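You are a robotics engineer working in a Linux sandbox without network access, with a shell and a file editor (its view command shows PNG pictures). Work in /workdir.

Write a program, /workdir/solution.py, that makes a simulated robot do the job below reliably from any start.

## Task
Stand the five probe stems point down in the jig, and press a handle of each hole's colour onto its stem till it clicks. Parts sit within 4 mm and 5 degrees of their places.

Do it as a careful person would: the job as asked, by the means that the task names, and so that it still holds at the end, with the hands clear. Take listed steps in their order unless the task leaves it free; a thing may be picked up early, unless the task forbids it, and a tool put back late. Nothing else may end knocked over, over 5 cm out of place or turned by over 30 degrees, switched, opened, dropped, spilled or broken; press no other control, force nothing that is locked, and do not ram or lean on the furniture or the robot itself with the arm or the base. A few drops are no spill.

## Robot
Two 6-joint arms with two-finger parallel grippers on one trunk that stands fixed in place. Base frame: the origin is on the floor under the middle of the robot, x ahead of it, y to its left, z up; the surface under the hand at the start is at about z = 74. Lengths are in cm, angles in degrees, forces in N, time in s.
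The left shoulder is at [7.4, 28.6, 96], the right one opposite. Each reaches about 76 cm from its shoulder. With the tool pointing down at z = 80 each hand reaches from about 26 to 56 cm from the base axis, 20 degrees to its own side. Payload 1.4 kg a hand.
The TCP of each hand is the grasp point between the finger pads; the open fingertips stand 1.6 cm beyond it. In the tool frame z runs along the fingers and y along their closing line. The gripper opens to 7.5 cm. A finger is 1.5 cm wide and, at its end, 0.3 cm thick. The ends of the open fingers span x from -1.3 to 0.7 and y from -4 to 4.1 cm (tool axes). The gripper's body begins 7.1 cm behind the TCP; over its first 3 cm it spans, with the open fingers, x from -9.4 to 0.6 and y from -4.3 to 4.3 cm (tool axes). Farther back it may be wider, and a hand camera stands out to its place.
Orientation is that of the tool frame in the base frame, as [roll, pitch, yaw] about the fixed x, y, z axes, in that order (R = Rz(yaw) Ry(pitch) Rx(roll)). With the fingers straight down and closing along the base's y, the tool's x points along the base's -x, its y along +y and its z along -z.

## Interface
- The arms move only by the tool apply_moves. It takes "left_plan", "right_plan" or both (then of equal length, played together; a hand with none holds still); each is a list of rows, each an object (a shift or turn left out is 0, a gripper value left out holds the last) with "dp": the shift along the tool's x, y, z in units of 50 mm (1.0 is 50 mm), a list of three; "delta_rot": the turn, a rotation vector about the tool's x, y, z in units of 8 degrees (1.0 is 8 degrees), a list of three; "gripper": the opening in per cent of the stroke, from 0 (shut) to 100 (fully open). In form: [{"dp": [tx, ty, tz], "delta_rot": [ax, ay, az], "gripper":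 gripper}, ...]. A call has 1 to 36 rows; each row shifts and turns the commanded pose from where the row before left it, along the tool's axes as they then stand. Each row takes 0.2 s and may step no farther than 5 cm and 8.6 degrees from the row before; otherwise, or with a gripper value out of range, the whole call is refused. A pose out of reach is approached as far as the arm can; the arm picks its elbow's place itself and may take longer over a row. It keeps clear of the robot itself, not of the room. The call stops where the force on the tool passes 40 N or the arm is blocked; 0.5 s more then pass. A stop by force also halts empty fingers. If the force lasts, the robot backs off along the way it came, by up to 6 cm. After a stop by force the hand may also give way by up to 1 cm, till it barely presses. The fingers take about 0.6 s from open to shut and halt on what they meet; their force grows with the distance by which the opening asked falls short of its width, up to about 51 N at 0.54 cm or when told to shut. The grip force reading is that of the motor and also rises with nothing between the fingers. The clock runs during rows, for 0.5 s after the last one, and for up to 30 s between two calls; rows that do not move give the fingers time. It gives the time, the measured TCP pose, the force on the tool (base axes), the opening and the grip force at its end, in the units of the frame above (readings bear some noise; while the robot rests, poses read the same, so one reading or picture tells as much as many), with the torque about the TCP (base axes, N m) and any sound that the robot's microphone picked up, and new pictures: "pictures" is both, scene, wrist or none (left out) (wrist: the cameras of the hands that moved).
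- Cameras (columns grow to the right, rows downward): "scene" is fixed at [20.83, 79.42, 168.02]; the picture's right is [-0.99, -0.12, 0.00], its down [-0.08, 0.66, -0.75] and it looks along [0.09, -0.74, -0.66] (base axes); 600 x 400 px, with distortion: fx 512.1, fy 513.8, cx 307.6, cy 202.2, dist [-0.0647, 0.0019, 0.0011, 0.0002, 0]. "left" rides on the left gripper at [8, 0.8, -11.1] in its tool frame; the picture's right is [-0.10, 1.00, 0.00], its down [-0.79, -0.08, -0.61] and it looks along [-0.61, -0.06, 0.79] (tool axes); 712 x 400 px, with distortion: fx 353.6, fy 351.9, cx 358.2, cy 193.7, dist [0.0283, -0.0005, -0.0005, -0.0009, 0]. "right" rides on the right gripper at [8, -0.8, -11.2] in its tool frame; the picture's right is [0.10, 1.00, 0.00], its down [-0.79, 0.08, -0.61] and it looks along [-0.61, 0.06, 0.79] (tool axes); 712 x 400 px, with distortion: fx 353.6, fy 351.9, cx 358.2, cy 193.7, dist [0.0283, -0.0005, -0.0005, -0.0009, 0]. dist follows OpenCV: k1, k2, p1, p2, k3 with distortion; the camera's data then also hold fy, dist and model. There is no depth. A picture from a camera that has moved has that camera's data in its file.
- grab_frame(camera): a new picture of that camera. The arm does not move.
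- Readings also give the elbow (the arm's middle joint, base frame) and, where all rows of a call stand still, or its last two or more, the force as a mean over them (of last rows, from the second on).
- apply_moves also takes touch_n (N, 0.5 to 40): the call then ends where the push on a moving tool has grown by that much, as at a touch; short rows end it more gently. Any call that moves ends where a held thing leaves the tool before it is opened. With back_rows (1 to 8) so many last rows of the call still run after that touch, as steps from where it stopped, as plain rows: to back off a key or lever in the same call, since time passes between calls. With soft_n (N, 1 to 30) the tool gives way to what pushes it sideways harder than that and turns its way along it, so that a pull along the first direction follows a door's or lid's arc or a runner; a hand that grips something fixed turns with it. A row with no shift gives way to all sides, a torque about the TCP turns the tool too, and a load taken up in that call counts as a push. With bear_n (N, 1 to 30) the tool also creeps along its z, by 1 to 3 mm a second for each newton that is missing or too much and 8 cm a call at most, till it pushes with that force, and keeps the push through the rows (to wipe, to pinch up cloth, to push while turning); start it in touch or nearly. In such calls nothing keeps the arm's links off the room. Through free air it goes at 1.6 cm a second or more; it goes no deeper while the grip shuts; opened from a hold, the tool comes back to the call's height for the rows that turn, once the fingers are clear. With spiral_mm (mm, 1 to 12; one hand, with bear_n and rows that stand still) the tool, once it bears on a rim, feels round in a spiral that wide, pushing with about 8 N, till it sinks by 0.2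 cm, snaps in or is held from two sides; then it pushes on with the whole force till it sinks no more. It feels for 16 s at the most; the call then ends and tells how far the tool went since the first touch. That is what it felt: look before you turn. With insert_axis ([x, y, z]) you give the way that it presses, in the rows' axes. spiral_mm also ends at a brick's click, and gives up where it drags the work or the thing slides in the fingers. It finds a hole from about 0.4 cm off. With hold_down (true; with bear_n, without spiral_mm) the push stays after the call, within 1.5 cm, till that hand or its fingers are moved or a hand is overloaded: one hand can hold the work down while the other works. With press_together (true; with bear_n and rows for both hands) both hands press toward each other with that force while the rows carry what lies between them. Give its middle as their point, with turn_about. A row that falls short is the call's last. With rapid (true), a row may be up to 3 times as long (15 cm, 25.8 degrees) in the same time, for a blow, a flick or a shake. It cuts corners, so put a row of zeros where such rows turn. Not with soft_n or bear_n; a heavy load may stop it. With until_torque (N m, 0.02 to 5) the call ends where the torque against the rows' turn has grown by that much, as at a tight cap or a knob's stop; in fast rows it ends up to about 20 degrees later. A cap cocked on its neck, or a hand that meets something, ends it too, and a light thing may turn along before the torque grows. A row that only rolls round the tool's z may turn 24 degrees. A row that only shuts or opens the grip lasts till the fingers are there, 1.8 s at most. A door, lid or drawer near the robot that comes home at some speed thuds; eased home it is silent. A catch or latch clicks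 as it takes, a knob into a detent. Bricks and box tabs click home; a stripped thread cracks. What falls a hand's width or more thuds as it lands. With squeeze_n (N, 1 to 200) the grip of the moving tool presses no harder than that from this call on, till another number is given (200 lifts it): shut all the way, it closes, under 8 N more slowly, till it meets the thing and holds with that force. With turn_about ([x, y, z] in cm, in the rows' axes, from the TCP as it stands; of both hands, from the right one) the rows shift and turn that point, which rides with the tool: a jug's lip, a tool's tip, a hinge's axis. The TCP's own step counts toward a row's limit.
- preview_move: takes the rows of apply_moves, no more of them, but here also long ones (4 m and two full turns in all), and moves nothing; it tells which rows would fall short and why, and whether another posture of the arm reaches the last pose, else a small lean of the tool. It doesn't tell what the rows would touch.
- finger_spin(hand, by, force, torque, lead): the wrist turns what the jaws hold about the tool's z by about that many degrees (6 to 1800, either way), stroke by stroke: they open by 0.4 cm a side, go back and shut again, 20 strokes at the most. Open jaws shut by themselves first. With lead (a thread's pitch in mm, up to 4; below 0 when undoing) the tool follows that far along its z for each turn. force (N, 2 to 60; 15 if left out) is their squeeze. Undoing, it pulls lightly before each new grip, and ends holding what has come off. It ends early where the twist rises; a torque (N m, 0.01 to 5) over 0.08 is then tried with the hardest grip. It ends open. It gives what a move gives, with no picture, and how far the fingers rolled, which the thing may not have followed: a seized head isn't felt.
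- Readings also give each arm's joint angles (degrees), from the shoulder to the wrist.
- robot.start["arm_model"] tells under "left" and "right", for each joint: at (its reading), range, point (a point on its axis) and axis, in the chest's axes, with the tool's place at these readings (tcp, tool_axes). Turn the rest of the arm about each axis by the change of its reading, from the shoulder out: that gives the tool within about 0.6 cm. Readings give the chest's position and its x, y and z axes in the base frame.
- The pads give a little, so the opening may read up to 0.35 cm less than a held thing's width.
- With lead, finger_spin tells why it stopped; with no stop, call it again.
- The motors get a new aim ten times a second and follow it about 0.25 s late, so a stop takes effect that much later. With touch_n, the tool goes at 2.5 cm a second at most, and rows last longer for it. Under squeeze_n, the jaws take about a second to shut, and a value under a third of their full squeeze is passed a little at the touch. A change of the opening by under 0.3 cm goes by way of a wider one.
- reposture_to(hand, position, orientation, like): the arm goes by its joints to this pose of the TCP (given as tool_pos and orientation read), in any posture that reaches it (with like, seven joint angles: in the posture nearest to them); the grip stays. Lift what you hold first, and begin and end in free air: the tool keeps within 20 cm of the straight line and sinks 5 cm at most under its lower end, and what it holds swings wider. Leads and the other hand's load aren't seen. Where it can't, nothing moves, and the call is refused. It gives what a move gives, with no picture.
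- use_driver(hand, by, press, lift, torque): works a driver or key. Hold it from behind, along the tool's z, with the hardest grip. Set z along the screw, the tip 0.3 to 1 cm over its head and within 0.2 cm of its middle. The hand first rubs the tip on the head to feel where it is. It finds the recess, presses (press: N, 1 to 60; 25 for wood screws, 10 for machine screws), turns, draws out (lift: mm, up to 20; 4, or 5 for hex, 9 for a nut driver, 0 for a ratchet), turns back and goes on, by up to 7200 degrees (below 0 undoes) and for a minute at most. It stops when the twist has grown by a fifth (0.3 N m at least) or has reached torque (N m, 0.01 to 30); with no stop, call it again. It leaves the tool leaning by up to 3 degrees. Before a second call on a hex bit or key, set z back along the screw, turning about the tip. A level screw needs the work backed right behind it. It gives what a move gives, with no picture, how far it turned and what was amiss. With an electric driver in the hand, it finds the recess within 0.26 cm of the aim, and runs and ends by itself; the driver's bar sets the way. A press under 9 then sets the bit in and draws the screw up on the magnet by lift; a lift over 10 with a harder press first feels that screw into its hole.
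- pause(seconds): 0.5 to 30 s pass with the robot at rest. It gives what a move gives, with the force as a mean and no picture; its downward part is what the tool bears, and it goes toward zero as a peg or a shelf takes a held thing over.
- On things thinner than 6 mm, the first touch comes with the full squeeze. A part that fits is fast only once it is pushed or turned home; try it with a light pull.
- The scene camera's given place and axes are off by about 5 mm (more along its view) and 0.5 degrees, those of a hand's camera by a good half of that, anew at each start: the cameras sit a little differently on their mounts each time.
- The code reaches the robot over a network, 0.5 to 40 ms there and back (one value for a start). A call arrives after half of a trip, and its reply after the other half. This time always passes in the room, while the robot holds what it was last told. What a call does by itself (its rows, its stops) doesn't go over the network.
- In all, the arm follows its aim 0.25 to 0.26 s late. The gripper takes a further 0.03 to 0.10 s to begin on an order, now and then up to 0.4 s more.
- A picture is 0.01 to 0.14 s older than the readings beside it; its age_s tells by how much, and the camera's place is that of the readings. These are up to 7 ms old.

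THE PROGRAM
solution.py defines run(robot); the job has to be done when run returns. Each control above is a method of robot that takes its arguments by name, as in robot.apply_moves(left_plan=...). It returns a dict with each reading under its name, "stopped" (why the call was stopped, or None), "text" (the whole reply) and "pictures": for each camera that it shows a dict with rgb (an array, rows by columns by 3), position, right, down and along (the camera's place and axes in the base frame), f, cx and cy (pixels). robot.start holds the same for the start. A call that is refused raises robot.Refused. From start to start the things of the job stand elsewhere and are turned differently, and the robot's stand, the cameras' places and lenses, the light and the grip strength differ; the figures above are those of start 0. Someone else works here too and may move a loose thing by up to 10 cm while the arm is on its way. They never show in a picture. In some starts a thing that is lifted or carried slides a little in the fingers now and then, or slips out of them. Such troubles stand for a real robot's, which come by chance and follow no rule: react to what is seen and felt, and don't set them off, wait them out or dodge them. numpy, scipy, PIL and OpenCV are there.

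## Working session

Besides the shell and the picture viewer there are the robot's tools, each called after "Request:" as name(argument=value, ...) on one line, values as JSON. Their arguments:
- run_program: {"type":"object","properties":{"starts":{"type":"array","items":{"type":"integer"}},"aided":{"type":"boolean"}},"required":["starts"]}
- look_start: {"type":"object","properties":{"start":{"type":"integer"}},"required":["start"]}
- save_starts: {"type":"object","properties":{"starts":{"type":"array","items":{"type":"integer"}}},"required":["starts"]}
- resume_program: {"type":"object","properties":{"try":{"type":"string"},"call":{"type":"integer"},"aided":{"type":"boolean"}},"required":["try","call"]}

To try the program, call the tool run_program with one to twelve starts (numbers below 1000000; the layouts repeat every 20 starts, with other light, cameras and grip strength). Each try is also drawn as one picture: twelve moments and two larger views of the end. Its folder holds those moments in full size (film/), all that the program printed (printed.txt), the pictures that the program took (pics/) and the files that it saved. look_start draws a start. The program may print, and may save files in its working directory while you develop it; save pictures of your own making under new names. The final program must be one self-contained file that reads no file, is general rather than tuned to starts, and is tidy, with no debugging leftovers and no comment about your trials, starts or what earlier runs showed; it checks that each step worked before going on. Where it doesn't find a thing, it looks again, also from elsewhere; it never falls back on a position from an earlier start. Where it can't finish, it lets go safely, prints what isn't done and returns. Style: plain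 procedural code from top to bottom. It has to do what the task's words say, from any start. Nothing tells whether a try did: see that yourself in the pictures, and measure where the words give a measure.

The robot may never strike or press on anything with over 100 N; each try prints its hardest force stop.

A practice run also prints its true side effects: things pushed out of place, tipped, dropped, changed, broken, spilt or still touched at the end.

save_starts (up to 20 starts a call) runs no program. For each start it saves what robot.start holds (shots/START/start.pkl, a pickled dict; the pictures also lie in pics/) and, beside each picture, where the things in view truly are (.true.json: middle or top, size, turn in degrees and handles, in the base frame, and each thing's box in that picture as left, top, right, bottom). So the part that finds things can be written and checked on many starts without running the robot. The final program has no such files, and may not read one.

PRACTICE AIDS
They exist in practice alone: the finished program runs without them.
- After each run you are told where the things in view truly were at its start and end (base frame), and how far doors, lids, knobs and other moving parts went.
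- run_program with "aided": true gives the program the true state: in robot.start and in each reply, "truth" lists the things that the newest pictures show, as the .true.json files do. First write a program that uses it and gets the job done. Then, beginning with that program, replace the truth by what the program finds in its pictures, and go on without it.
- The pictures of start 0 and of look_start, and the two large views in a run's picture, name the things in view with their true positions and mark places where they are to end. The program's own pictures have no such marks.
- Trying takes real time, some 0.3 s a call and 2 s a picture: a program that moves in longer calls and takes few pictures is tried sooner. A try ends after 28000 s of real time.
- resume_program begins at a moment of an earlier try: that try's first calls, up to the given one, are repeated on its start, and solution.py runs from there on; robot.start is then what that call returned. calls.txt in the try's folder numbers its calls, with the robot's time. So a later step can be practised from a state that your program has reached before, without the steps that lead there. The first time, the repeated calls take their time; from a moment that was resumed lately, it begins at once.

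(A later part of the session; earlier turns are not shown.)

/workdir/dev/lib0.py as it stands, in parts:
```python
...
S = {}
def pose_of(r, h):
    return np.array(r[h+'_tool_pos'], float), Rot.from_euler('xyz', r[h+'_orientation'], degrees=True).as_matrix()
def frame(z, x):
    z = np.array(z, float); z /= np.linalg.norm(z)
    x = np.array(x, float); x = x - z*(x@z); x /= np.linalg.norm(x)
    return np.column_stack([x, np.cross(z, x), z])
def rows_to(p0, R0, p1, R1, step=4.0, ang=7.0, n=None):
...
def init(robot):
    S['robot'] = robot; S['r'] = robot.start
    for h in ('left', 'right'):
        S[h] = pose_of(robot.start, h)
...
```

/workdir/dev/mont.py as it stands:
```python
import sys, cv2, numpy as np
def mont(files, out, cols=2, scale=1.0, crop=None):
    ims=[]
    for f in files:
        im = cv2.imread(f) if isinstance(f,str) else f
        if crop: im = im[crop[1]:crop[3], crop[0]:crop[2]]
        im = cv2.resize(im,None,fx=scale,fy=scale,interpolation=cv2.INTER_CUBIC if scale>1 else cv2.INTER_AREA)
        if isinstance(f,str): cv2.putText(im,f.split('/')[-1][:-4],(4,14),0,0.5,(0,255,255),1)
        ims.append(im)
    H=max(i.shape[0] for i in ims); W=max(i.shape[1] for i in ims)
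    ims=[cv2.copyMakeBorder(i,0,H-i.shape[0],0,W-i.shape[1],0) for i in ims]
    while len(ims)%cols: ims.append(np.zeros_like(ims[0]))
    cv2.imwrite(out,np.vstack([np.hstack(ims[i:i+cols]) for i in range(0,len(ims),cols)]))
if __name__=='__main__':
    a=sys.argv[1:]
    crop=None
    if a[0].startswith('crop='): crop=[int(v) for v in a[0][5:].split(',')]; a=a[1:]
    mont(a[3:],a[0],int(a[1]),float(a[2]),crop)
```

View /workdir/v/a.png

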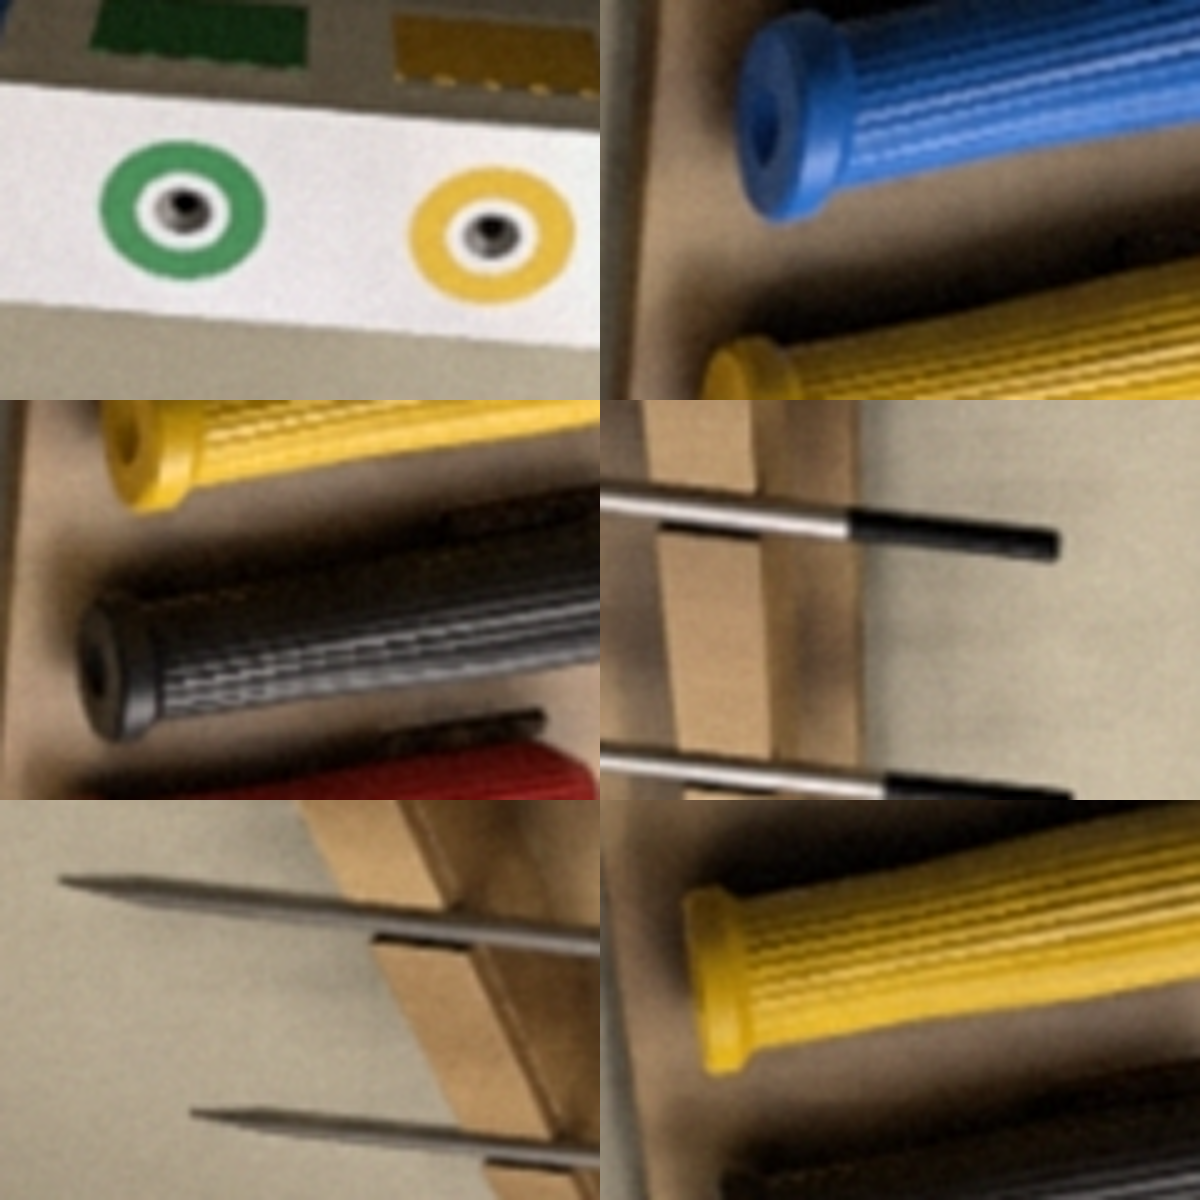

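```bash
cd /workdir; cat > dev/kin.py <<'EOF'
def rot(axis, deg):
    a = np.asarray(axis, float)
    return cv2.Rodrigues(a / np.linalg.norm(a) * np.radians(deg))[0]
def fk(model, q, chest=np.array([0,0,96.0])):
    R = np.eye(3); t = np.zeros(3)
    for at, pt, ax, qq in zip(model['at'], model['point'], model['axis'], q):
        if np.linalg.norm(ax) < .5: continue
        Ri = rot(ax, qq-at); pt = np.array(pt)
        t = t + R@(pt - Ri@pt); R = R@Ri
    return chest + t + R@np.array(model['tcp']), R@np.array(model['tool_axes']).T
L1, L2, L3, L4, OFFX, SH = 26.4, 25.23, 7.4, 16.62, 4.42, 2.0
LIM = np.array([[-148,173],[-88,118],[2,175],[-88,88],[2,178],[-118,118]], float)
def ik(h, p, R):
    s = 1 if h == 'right' else -1
    x, z = R[:,0], R[:,2]
    W = p - L4*z - OFFX*x - np.array([6, -30*s, 96.])
    az = np.arctan2(W[1], W[0])
    f = np.array([np.cos(az), np.sin(az), 0]); l = np.array([-f[1], f[0], 0]); up = np.array([0,0,1.])
    pit = np.arctan2(z@f, z[2])
    if pit < -np.pi/4: pit += 2*np.pi
    u = np.sin(pit)*f + np.cos(pit)*up
    q6 = 90 - s*np.degrees(np.arcsin(np.clip(z@l, -1, 1)))
    x0 = np.cos(pit)*f - np.sin(pit)*up
    q7 = s*np.degrees(np.arctan2(np.cross(x0, x)@z, x0@x))
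    P = W - L3*u
    r, hgt = P@f - SH, P[2]
    d = np.hypot(r, hgt)
    c = (d*d - L1*L1 - L2*L2)/(2*L1*L2)
    if abs(c) > 1: return None
    e = np.arccos(c)
    q2 = np.arctan2(r, hgt) - np.arctan2(L2*np.sin(e), L1 + L2*np.cos(e))
    q4 = np.degrees(e) + 13.75
    q2 = np.degrees(q2)
    return np.array([s*np.degrees(az), q2, q4, np.degrees(pit)-q2-q4, q6, q7])
def margin(h, p, R):
    q = ik(h, np.asarray(p, float), R)
    if q is None: return -99
    lim = LIM.copy(); lim[2,0] = 25
    return min((q-lim[:,0]).min(), (lim[:,1]-q).min())
EOF
cat > dev/t1.py <<'EOF'
exec(open('dev/lib0.py').read()); exec(open('dev/kin.py').read())
for s in [0,2,3,8,11,15,17,19]:
    d = pickle.load(open(f'shots/{s}/start.pkl','rb'))
    for h in ('left','right'):
        p,R = pose_of(d,h)
        print(s,h,p,d[h+'_orientation'],np.array(d[h+'_joint angles'])[[0,1,3,4,5,6]]-ik(h,p,R), d['chest position'], d['arm_model'][h]['point'][0])
d = pickle.load(open('shots/0/start.pkl','rb'))
p,R=fk(d['arm_model']['right'],[45.4, -8.0, 0.0, 137.2, -16.5, 132.9, 14.9]); print(p, np.array([44,-10,96])+[-3.69,-0.16,3.48], ik('right',p,R))
EOF
python3 dev/t1.py
```

```text
0 left [26.99  3.86 97.83] [-179.8, 0.4, 179.3] [ 0.06 -0.09  0.04  0.07  0.06  0.07] [-0.01, 0.01, 95.99] [6.0, 30.0, -4.09]
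0 right [ 29.33 -26.41 101.71] [179.5, -0.1, -179.8] [ 0.1   0.05  0.01  0.    0.01 -0.  ] [-0.01, 0.01, 95.99] [6.0, -30.0, -4.09]
2 left [29.89 39.82 97.19] [179.7, -1.0, -179.4] [-0.02 -0.01 -0.    0.06  0.   -0.02] [-0.0, -0.0, 96.0] [6.0, 30.0, -4.09]
2 right [ 31.4  -23.85  97.65] [179.7, -0.1, -179.8] [-0.01  0.04 -0.02  0.03 -0.09 -0.01] [-0.0, -0.0, 96.0] [6.0, -30.0, -4.09]
3 left [26.67  5.91 97.67] [179.8, 0.3, 179.4] [ 0.04 -0.03  0.12 -0.12 -0.05 -0.06] [-0.02, 0.0, 95.99] [6.0, 30.0, -4.09]
3 right [ 33.43 -20.8   97.63] [179.4, -0.2, -179.7] [ 0.07 -0.01 -0.05  0.02  0.03  0.07] [-0.02, 0.0, 95.99] [6.0, -30.0, -4.09]
8 left [34.19 19.49 97.78] [-179.4, 0.2, 179.5] [-0.08 -0.03  0.03  0.07 -0.09  0.02] [-0.0, -0.02, 96.0] [6.0, 30.0, -4.09]
8 right [26.74 -4.07 97.67] [179.6, -0.3, -179.2] [ 0.1   0.03 -0.12  0.05  0.1  -0.01] [-0.0, -0.02, 96.0] [6.0, -30.0, -4.09]
11 left [ 26.53  45.84 100.86] [179.5, 0.0, -179.4] [-0.05 -0.05  0.09 -0.07 -0.03 -0.05] [-0.01, -0.01, 96.0] [6.0, 30.0, -4.09]
11 right [ 20.16 -50.63 102.93] [-179.2, 1.7, 179.7] [ 0.07 -0.06 -0.02  0.01  0.03  0.04] [-0.01, -0.01, 96.0] [6.0, -30.0, -4.09]
15 left [29.3  40.78 97.51] [179.6, -1.3, -179.3] [-0.11 -0.02 -0.06  0.1  -0.02 -0.12] [0.0, 0.02, 95.98] [6.0, 30.0, -4.09]
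15 right [ 29.34 -26.33  97.61] [179.5, 0.0, -179.8] [ 0.03  0.05 -0.03  0.04 -0.    0.03] [0.0, 0.02, 95.98] [6.0, -30.0, -4.09]
17 left [31.05 36.55 97.51] [179.7, -1.1, -179.5] [-0.08 -0.11  0.08  0.01 -0.02 -0.08] [0.02, 0.01, 96.01] [6.0, 30.0, -4.09]
17 right [ 29.29 -37.86 102.8 ] [-179.9, 0.0, -179.4] [-0.01 -0.04 -0.05  0.02  0.   -0.01] [0.02, 0.01, 96.01] [6.0, -30.0, -4.09]
19 left [26.93 -1.84 97.88] [-179.4, -0.2, 179.2] [-0.01  0.03 -0.08  0.09  0.04 -0.01] [-0.01, -0.0, 96.0] [6.0, 30.0, -4.09]
19 right [ 25.96 -34.69  97.59] [179.4, 0.1, -179.1] [ 0.04 -0.09  0.01  0.05  0.01  0.04] [-0.01, -0.0, 96.0] [6.0, -30.0, -4.09]
[ 40.32 -10.14  99.52] [ 40.31 -10.16  99.48] [ 45.38  -8.   137.17 -16.46 132.88  14.89]
```

```bash
cd /workdir; cat >> dev/kin.py <<'EOF'
def fka(h, q):
    s = 1 if h == 'right' else -1
    az = np.radians(s*q[0])
    f = np.array([np.cos(az), np.sin(az), 0]); l = np.array([-f[1], f[0], 0]); up = np.array([0,0,1.])
    d = lambda a: np.sin(np.radians(a))*f + np.cos(np.radians(a))*up
    pit = q[1]+q[2]+q[3]
    W = np.array([6,-30*s,96.]) + SH*f + L1*d(q[1]) + L2*d(q[1]+q[2]-13.75) + L3*d(pit)
    b = np.radians(s*(90-q[4]))
    z = np.cos(b)*d(pit) + np.sin(b)*l
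    x = rot(z, s*q[5])@d(pit+90)
    return W + L4*z + OFFX*x, np.column_stack([x, np.cross(z,x), z])
def goj(h, p, R, grip=None, still=0, **kw):
    p0, R0 = S[h]
    q0, q1 = ik(h, p0, R0), ik(h, np.array(p,float), R)
    n = 1
    while True:
        P = [(p0,R0)] + [fka(h, q0+(q1-q0)*i/n) for i in range(1,n)] + [(np.array(p,float),R)]
        if all(np.linalg.norm(a[0]-b[0])<4 and Rot.from_matrix(a[1].T@b[1]).magnitude()<np.radians(7.5) for a,b in zip(P,P[1:])): break
        n += 1
    rows = [rows_to(*a,*b,n=1)[0] for a,b in zip(P,P[1:])] + [{'dp':[0,0,0]} for _ in range(still)]
    if grip is not None: rows[0]['gripper'] = grip
    while len(rows) > 36:
        S['robot'].apply_moves(**{h+'_plan': rows[:30]}); rows = rows[30:]
    r = S['robot'].apply_moves(**{h+'_plan': rows}, **kw)
    S[h] = (np.array(p,float), R); S['r'] = r
    pm, Rm = pose_of(r, h)
    print(h, 't', r['t'], 'cmd', np.array(p), 'err', pm-p, 'rot', Rot.from_matrix(Rm@R.T).as_rotvec(degrees=True), 'dq', np.array(r[h+'_joint angles'])[[0,1,3,4,5,6]]-q1, r['stopped'])
    return r
EOF
cat > dev/e2.py <<'EOF'
def sample(h, rng):
    while True:
        cam = np.array([rng.uniform(18,42), rng.uniform(-32,18), rng.uniform(90,112)])
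        tgt = np.array([rng.uniform(34,48), rng.uniform(-15,8), 76])
        al = (tgt-cam)/np.linalg.norm(tgt-cam)
        dn = rot([0,0,1], rng.uniform(-100,100))@np.array([1.,0,0.3])
        dn -= al*(dn@al); dn /= np.linalg.norm(dn)
        a = np.radians(27)
        z = np.cos(a)*al - np.sin(a)*dn; x = -np.sin(a)*al - np.cos(a)*dn
        R = frame(z, x); p = cam - R@np.array([8,0,-11.1])
        if margin(h,p,R) < 4: continue
        pts = p + np.array([[0,4,1.6],[0,-4,1.6],[-9.4,4.3,-7],[-9.4,-4.3,-7],[10,0,-11],[-9,0,-20]])@R.T
        if pts[:,2].min() < 86 or pts[:,0].max() > 50 or pts[:,1].min() < -38 or np.linalg.norm(tgt-cam)>42: continue
        q = ik(h,p,R)
        if abs(q[4]-90) > 55: continue
        return p, R
def run(robot):
    init(robot)
    rng = np.random.default_rng(1)
    D = frame([0,0,-1],[-1,0,0])
    log = [('start', robot.start)]
    def keep(h, r):
        log.append((h, dict(r, cmd=S[h])))
    for h, o, park in (('right','left',[25,45,100]),('left','right',[24,-36,100])):
        goj(o, park, D)
        hub = [33,-8,99] if h=='right' else [33,4,99]
        for k in range(16):
            p,R = sample(h, rng)
            goj(h, hub, D)
            keep(h, goj(h, p, R, still=2, pictures='wrist'))
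        q = ik(h, np.array(hub,float)-[0,0,4], D)
        for j in (0,1,2,3,4,5):
            for sg in (1,-1):
                dq = np.zeros(6); dq[j] = sg*5
                goj(h, *fka(h,q+dq))
                keep(h, goj(h, *fka(h,q), still=2, pictures='wrist'))
    pickle.dump(log, open('log.pkl','wb'))
EOF
cat dev/lib0.py dev/kin.py dev/e2.py > solution.py
```

```text
(no output)
```

Request:
run_program(starts=[0,5])

```text
start 0: the program ran to its end; ended at 207 s after 114 calls; force stops 0; side effects: none; picture: runs/004_start0/film.png
truly, at the start (base frame, cm): probe stem middle [23.5, -21.4, 76.6], turned 90.0 degrees; probe stem middle [27.1, -21.6, 76.6], turned 90.0 degrees; probe stem middle [30.7, -21.8, 76.6], turned 90.0 degrees; probe stem middle [34.3, -21.4, 76.6], turned 90.0 degrees; probe stem middle [37.9, -21.6, 76.6], turned 90.0 degrees; red handle middle [36.0, 5.2, 75.7], turned 102.0 degrees; yellow handle middle [29.2, 2.9, 75.7], turned 102.0 degrees; green handle middle [39.4, 6.4, 75.7], turned 102.0 degrees; blue handle middle [25.8, 1.8, 75.7], turned 102.0 degrees; black handle middle [32.6, 4.1, 75.7], turned 102.0 degrees; handle board middle [32.6, 4.1, 74.5], turned -71.0 degrees; red hose plug middle [25.2, 14.9, 74.7], turned 90.0 degrees; blue hose plug middle [33.8, 14.9, 74.7], turned 90.0 degrees; stem rest middle [30.7, -21.6, 75.4], turned -90.0 degrees; yellow hose plug middle [29.5, 18.9, 74.7], turned 90.0 degrees; green hose plug middle [38.1, 18.9, 74.7], turned 90.0 degrees
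truly, at the end (base frame, cm): probe stem middle [23.5, -21.4, 76.6], turned 90.0 degrees; probe stem middle [27.1, -21.6, 76.6], turned 90.0 degrees; probe stem middle [30.7, -21.8, 76.6], turned 90.0 degrees; probe stem middle [34.3, -21.4, 76.6], turned 90.0 degrees; probe stem middle [37.9, -21.6, 76.6], turned 90.0 degrees; red handle middle [36.0, 5.2, 75.7], turned 102.0 degrees; yellow handle middle [29.2, 2.9, 75.7], turned 102.0 degrees; green handle middle [39.4, 6.4, 75.7], turned 102.0 degrees; blue handle middle [25.8, 1.8, 75.7], turned 102.0 degrees; black handle middle [32.6, 4.1, 75.7], turned 102.0 degrees; handle board middle [32.6, 4.1, 74.5], turned -71.0 degrees; blue hose plug middle [33.8, 14.9, 74.7], turned 90.0 degrees; red hose plug middle [25.2, 14.9, 74.7], turned 90.0 degrees; yellow hose plug middle [29.5, 18.9, 74.7], turned 90.0 degrees; green hose plug middle [38.1, 18.9, 74.7], turned 90.0 degrees; stem rest middle [30.7, -21.6, 75.4], turned -90.0 degrees
 4.14 91.92] err [-0.15  0.03  0.5 ] rot [-0.19 -0.55 -0.4 ] dq [ 0.19 -0.99  0.27  0.12  0.2  -0.21] None
left t 189.7 cmd [33.  4. 95.] err [-0.1   0.08 -0.28] rot [ 0.4  0.3 -0.3] dq [ 0.09  0.21  0.37  0.02  0.1  -0.21] None
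left t 190.4 cmd [32.96  4.03 98.09] err [-0.13  0.02 -0.38] rot [ 0.49  0.45 -0.48] dq [ 0.19  0.41  0.37 -0.08  0.1  -0.21] None
left t 191.5 cmd [33.  4. 95.] err [-0.1   0.08  0.39] rot [-0.3 -0.5 -0.3] dq [ 0.09 -0.89  0.27  0.02  0.1  -0.21] None
left t 192.3 cmd [31.35  5.37 93.19] err [ 0.16 -0.15  0.7 ] rot [-0.79 -1.15 -0.36] dq [ 0.09 -0.89 -0.53  0.02  0.1  -0.21] None
left t 193.4 cmd [33.  4. 95.] err [-0.49  0.23 -0.04] rot [ 0.4  0.2 -0.3] dq [ 0.29 -0.89  1.37 -0.08  0.2  -0.01] None
left t 194.3 cmd [34.52  2.74 96.99] err [-0.24  0.16  0.21] rot [-0.01 -0.15 -0.21] dq [ 0.09 -0.79  0.77 -0.08  0.1  -0.11] None
left t 195.5 cmd [33.  4. 95.] err [-0.09 -0.04  0.49] rot [-0.4 -0.7 -0.3] dq [ 0.29 -0.89  0.07  0.02  0.1  -0.11] None
left t 196.2 cmd [31.4   5.33 95.39] err [ 0.3  -0.38  0.34] rot [-1.19 -1.65 -0.34] dq [ 0.29 -0.89  0.07 -1.18  0.1  -0.11] None
left t 197.4 cmd [33.  4. 95.] err [-0.34  0.16  0.51] rot [ 0.1 -0.  -0.3] dq [ 0.19 -0.79  0.07  0.82  0.1  -0.01] None
left t 198.1 cmd [34.62  2.66 94.79] err [-0.58  0.33  0.47] rot [ 0.69  0.65 -0.26] dq [ 0.19 -0.69  0.07  1.52  0.1  -0.01] None
left t 199.2 cmd [33.  4. 95.] err [-0.02 -0.1   0.37] rot [-0.4 -0.7 -0.3] dq [ 0.19 -0.69  0.07 -0.18  0.1  -0.01] None
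left t 200.0 cmd [33.93  5.12 94.82] err [-0.24 -0.44  0.39] rot [-1.35  0.09 -0.27] dq [ 0.29 -0.69  0.07 -0.28 -1.1  -0.01] None
left t 201.1 cmd [33.  4. 95.] err [0.11 0.01 0.34] rot [ 0.1 -1.1 -0.3] dq [ 0.29 -0.59  0.07 -0.18  0.8  -0.01] None
left t 201.9 cmd [32.08  2.89 95.31] err [0.18 0.26 0.27] rot [ 0.65 -1.29 -0.22] dq [ 0.19 -0.59 -0.03  0.02  1.4  -0.01] None
left t 203.0 cmd [33.  4. 95.] err [-0.16 -0.17  0.42] rot [-0.9  0.  -0.2] dq [ 0.09 -0.59  0.07  0.02 -0.7  -0.11] None
left t 203.8 cmd [33.02  3.61 95.  ] err [-0.13 -0.01  0.38] rot [-0.58 -0.24 -1.4 ] dq [ 0.09 -0.59 -0.03  0.02 -0.3  -1.31] None
left t 204.9 cmd [33.  4. 95.] err [-0.09 -0.18  0.4 ] rot [-0.6 -0.3  0.6] dq [ 0.09 -0.69  0.07  0.02 -0.3   0.69] None
left t 205.7 cmd [33.02  4.39 95.  ] err [-0.16 -0.19  0.32] rot [-0.61 -0.15  1.2 ] dq [ 0.09 -0.69  0.17 -0.08 -0.3   1.29] None
left t 206.8 cmd [33.  4. 95.] err [-0.17 -0.05  0.33] rot [-0.5 -0.2 -0.7] dq [ 0.19 -0.69  0.27  0.02 -0.3  -0.51] None

start 5: the program ran to its end; ended at 208 s after 114 calls; force stops 0; side effects: none; picture: runs/004_start5/film.png
truly, at the start (base frame, cm): probe stem middle [25.8, -10.9, 76.6], turned 86.0 degrees; probe stem middle [29.4, -11.3, 76.6], turned 86.0 degrees; probe stem middle [33.0, -11.7, 76.6], turned 86.0 degrees; probe stem middle [36.6, -11.6, 76.6], turned 86.0 degrees; probe stem middle [40.2, -12.0, 76.6], turned 86.0 degrees; red handle middle [36.8, 7.8, 75.7], turned 78.0 degrees; yellow handle middle [29.6, 8.6, 75.7], turned 78.0 degrees; green handle middle [40.4, 7.5, 75.7], turned 78.0 degrees; blue handle middle [26.0, 9.0, 75.7], turned 78.0 degrees; black handle middle [33.2, 8.2, 75.7], turned 78.0 degrees; handle board middle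 [33.2, 8.2, 74.5], turned -96.0 degrees; blue hose plug middle [33.8, 24.9, 74.7], turned 90.0 degrees; stem rest middle [33.0, -11.5, 75.4], turned -94.0 degrees; yellow hose plug middle [29.5, 28.9, 74.7], turned 90.0 degrees; green hose plug middle [38.1, 28.9, 74.7], turned 90.0 degrees
truly, at the end (base frame, cm): probe stem middle [25.8, -10.9, 76.6], turned 86.0 degrees; probe stem middle [29.4, -11.3, 76.6], turned 86.0 degrees; probe stem middle [33.0, -11.7, 76.6], turned 86.0 degrees; probe stem middle [36.6, -11.6, 76.6], turned 86.0 degrees; probe stem middle [40.2, -12.0, 76.6], turned 86.0 degrees; red handle middle [36.8, 7.8, 75.7], turned 78.0 degrees; yellow handle middle [29.6, 8.6, 75.7], turned 78.0 degrees; green handle middle [40.4, 7.5, 75.7], turned 78.0 degrees; blue handle middle [26.0, 9.0, 75.7], turned 78.0 degrees; black handle middle [33.2, 8.2, 75.7], turned 78.0 degrees; handle board middle [33.2, 8.2, 74.5], turned -96.0 degrees; stem rest middle [33.0, -11.5, 75.4], turned -94.0 degrees; blue hose plug middle [33.8, 24.9, 74.7], turned 90.0 degrees; red hose plug middle [25.2, 24.9, 74.7], turned 90.0 degrees; green hose plug middle [38.1, 28.9, 74.7], turned 90.0 degrees; leaflet middle [73.1, -0.2, 87.3], turned -79.0 degrees
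14 91.92] err [0.09 0.12 0.24] rot [-0.39 -0.45 -0.48] dq [-0.11 -0.69  0.47 -0.38  0.   -0.61] None
left t 190.7 cmd [33.  4. 95.] err [ 0.09  0.07 -1.02] rot [ 0.9   1.   -0.41] dq [-0.11  1.41  0.27 -0.38  0.1  -0.51] None
left t 191.5 cmd [32.96  4.03 98.09] err [ 0.23 -0.   -0.65] rot [ 0.59  0.45 -0.37] dq [-0.11  1.01  0.07 -0.38  0.1  -0.51] None
left t 192.6 cmd [33.  4. 95.] err [0.11 0.07 0.02] rot [-0.1 -0.2 -0.4] dq [-0.11 -0.09  0.07 -0.18  0.1  -0.51] None
left t 193.4 cmd [31.35  5.37 93.19] err [ 0.47 -0.22  0.41] rot [-0.79 -0.85 -0.46] dq [-0.11  0.01 -1.13  0.02  0.   -0.51] None
left t 194.6 cmd [33.  4. 95.] err [ 0.09  0.16 -0.07] rot [ 0.1 -0.  -0.3] dq [-0.21 -0.09  0.27 -0.18  0.1  -0.51] None
left t 195.3 cmd [34.52  2.74 96.99] err [ 0.07  0.24 -0.14] rot [ 0.19  0.05 -0.29] dq [-0.21 -0.09  0.57 -0.28  0.1  -0.51] None
left t 196.5 cmd [33.  4. 95.] err [ 0.16 -0.05  0.09] rot [-0.3 -0.4 -0.3] dq [-0.01 -0.09 -0.13 -0.28  0.   -0.31] None
left t 197.2 cmd [31.4   5.33 95.39] err [ 0.53 -0.38 -0.04] rot [-1.09 -1.25 -0.35] dq [-0.01 -0.09 -0.13 -1.48  0.   -0.41] None
left t 198.4 cmd [33.  4. 95.] err [0.02 0.05 0.1 ] rot [-0.  -0.1 -0.3] dq [-0.01 -0.09 -0.13  0.22  0.1  -0.31] None
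left t 199.2 cmd [34.62  2.66 94.79] err [-0.29  0.34  0.13] rot [ 0.69  0.65 -0.16] dq [-0.01 -0.09 -0.13  1.22  0.1  -0.21] None
left t 200.3 cmd [33.  4. 95.] err [ 0.46 -0.2   0.03] rot [-0.7  -1.   -0.11] dq [-0.11 -0.09 -0.13 -0.98  0.1  -0.31] None
left t 201.1 cmd [33.93  5.12 94.82] err [ 0.11 -0.39  0.  ] rot [-1.35 -0.01 -0.27] dq [-0.01 -0.09  0.07 -0.78 -1.   -0.31] None
left t 202.2 cmd [33.  4. 95.] err [ 0.33  0.12 -0.07] rot [ 0.3 -0.9 -0.2] dq [-0.01 -0.09  0.07 -0.48  0.8  -0.31] None
left t 203.0 cmd [32.08  2.89 95.31] err [ 0.42  0.27 -0.14] rot [ 0.85 -1.29 -0.23] dq [-0.01 -0.09  0.17 -0.48  1.5  -0.31] None
left t 204.2 cmd [33.  4. 95.] err [ 0.09 -0.12 -0.01] rot [-0.5 -0.1 -0.2] dq [-0.01 -0.09  0.07 -0.38 -0.3  -0.31] None
left t 204.9 cmd [33.02  3.61 95.  ] err [ 0.04 -0.02 -0.02] rot [-0.49 -0.14 -1.4 ] dq [-0.01 -0.09  0.07 -0.38 -0.3  -1.41] None
left t 206.1 cmd [33.  4. 95.] err [ 0.05 -0.23  0.02] rot [-0.5 -0.1  1.1] dq [-0.01 -0.09  0.07 -0.38 -0.3   0.99] None
left t 206.8 cmd [33.02  4.39 95.  ] err [ 0.09 -0.25 -0.02] rot [-0.51 -0.06  1.6 ] dq [-0.11 -0.09  0.07 -0.38 -0.3   1.49] None
left t 208.0 cmd [33.  4. 95.] err [ 0.08 -0.11 -0.02] rot [-0.5 -0.1 -0.6] dq [-0.01 -0.09  0.07 -0.48 -0.3  -0.61] None
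```

```bash
cd /workdir; ls runs runs/*start5
```

```text
runs:
002_start1
003_start0
004_start0
004_start5

runs/004_start5:
calls.txt
film
film.png
log.pkl
pics
printed.txt
solution.py
```

```bash
cd /workdir/runs/004_start0/pics; python3 /workdir/dev/mont.py /workdir/v/a.png 3 0.66 $(ls *_right.png | sed -n 2,10p) $(ls *_left.png | sed -n 2,7p)
```

```text
(no output)
```

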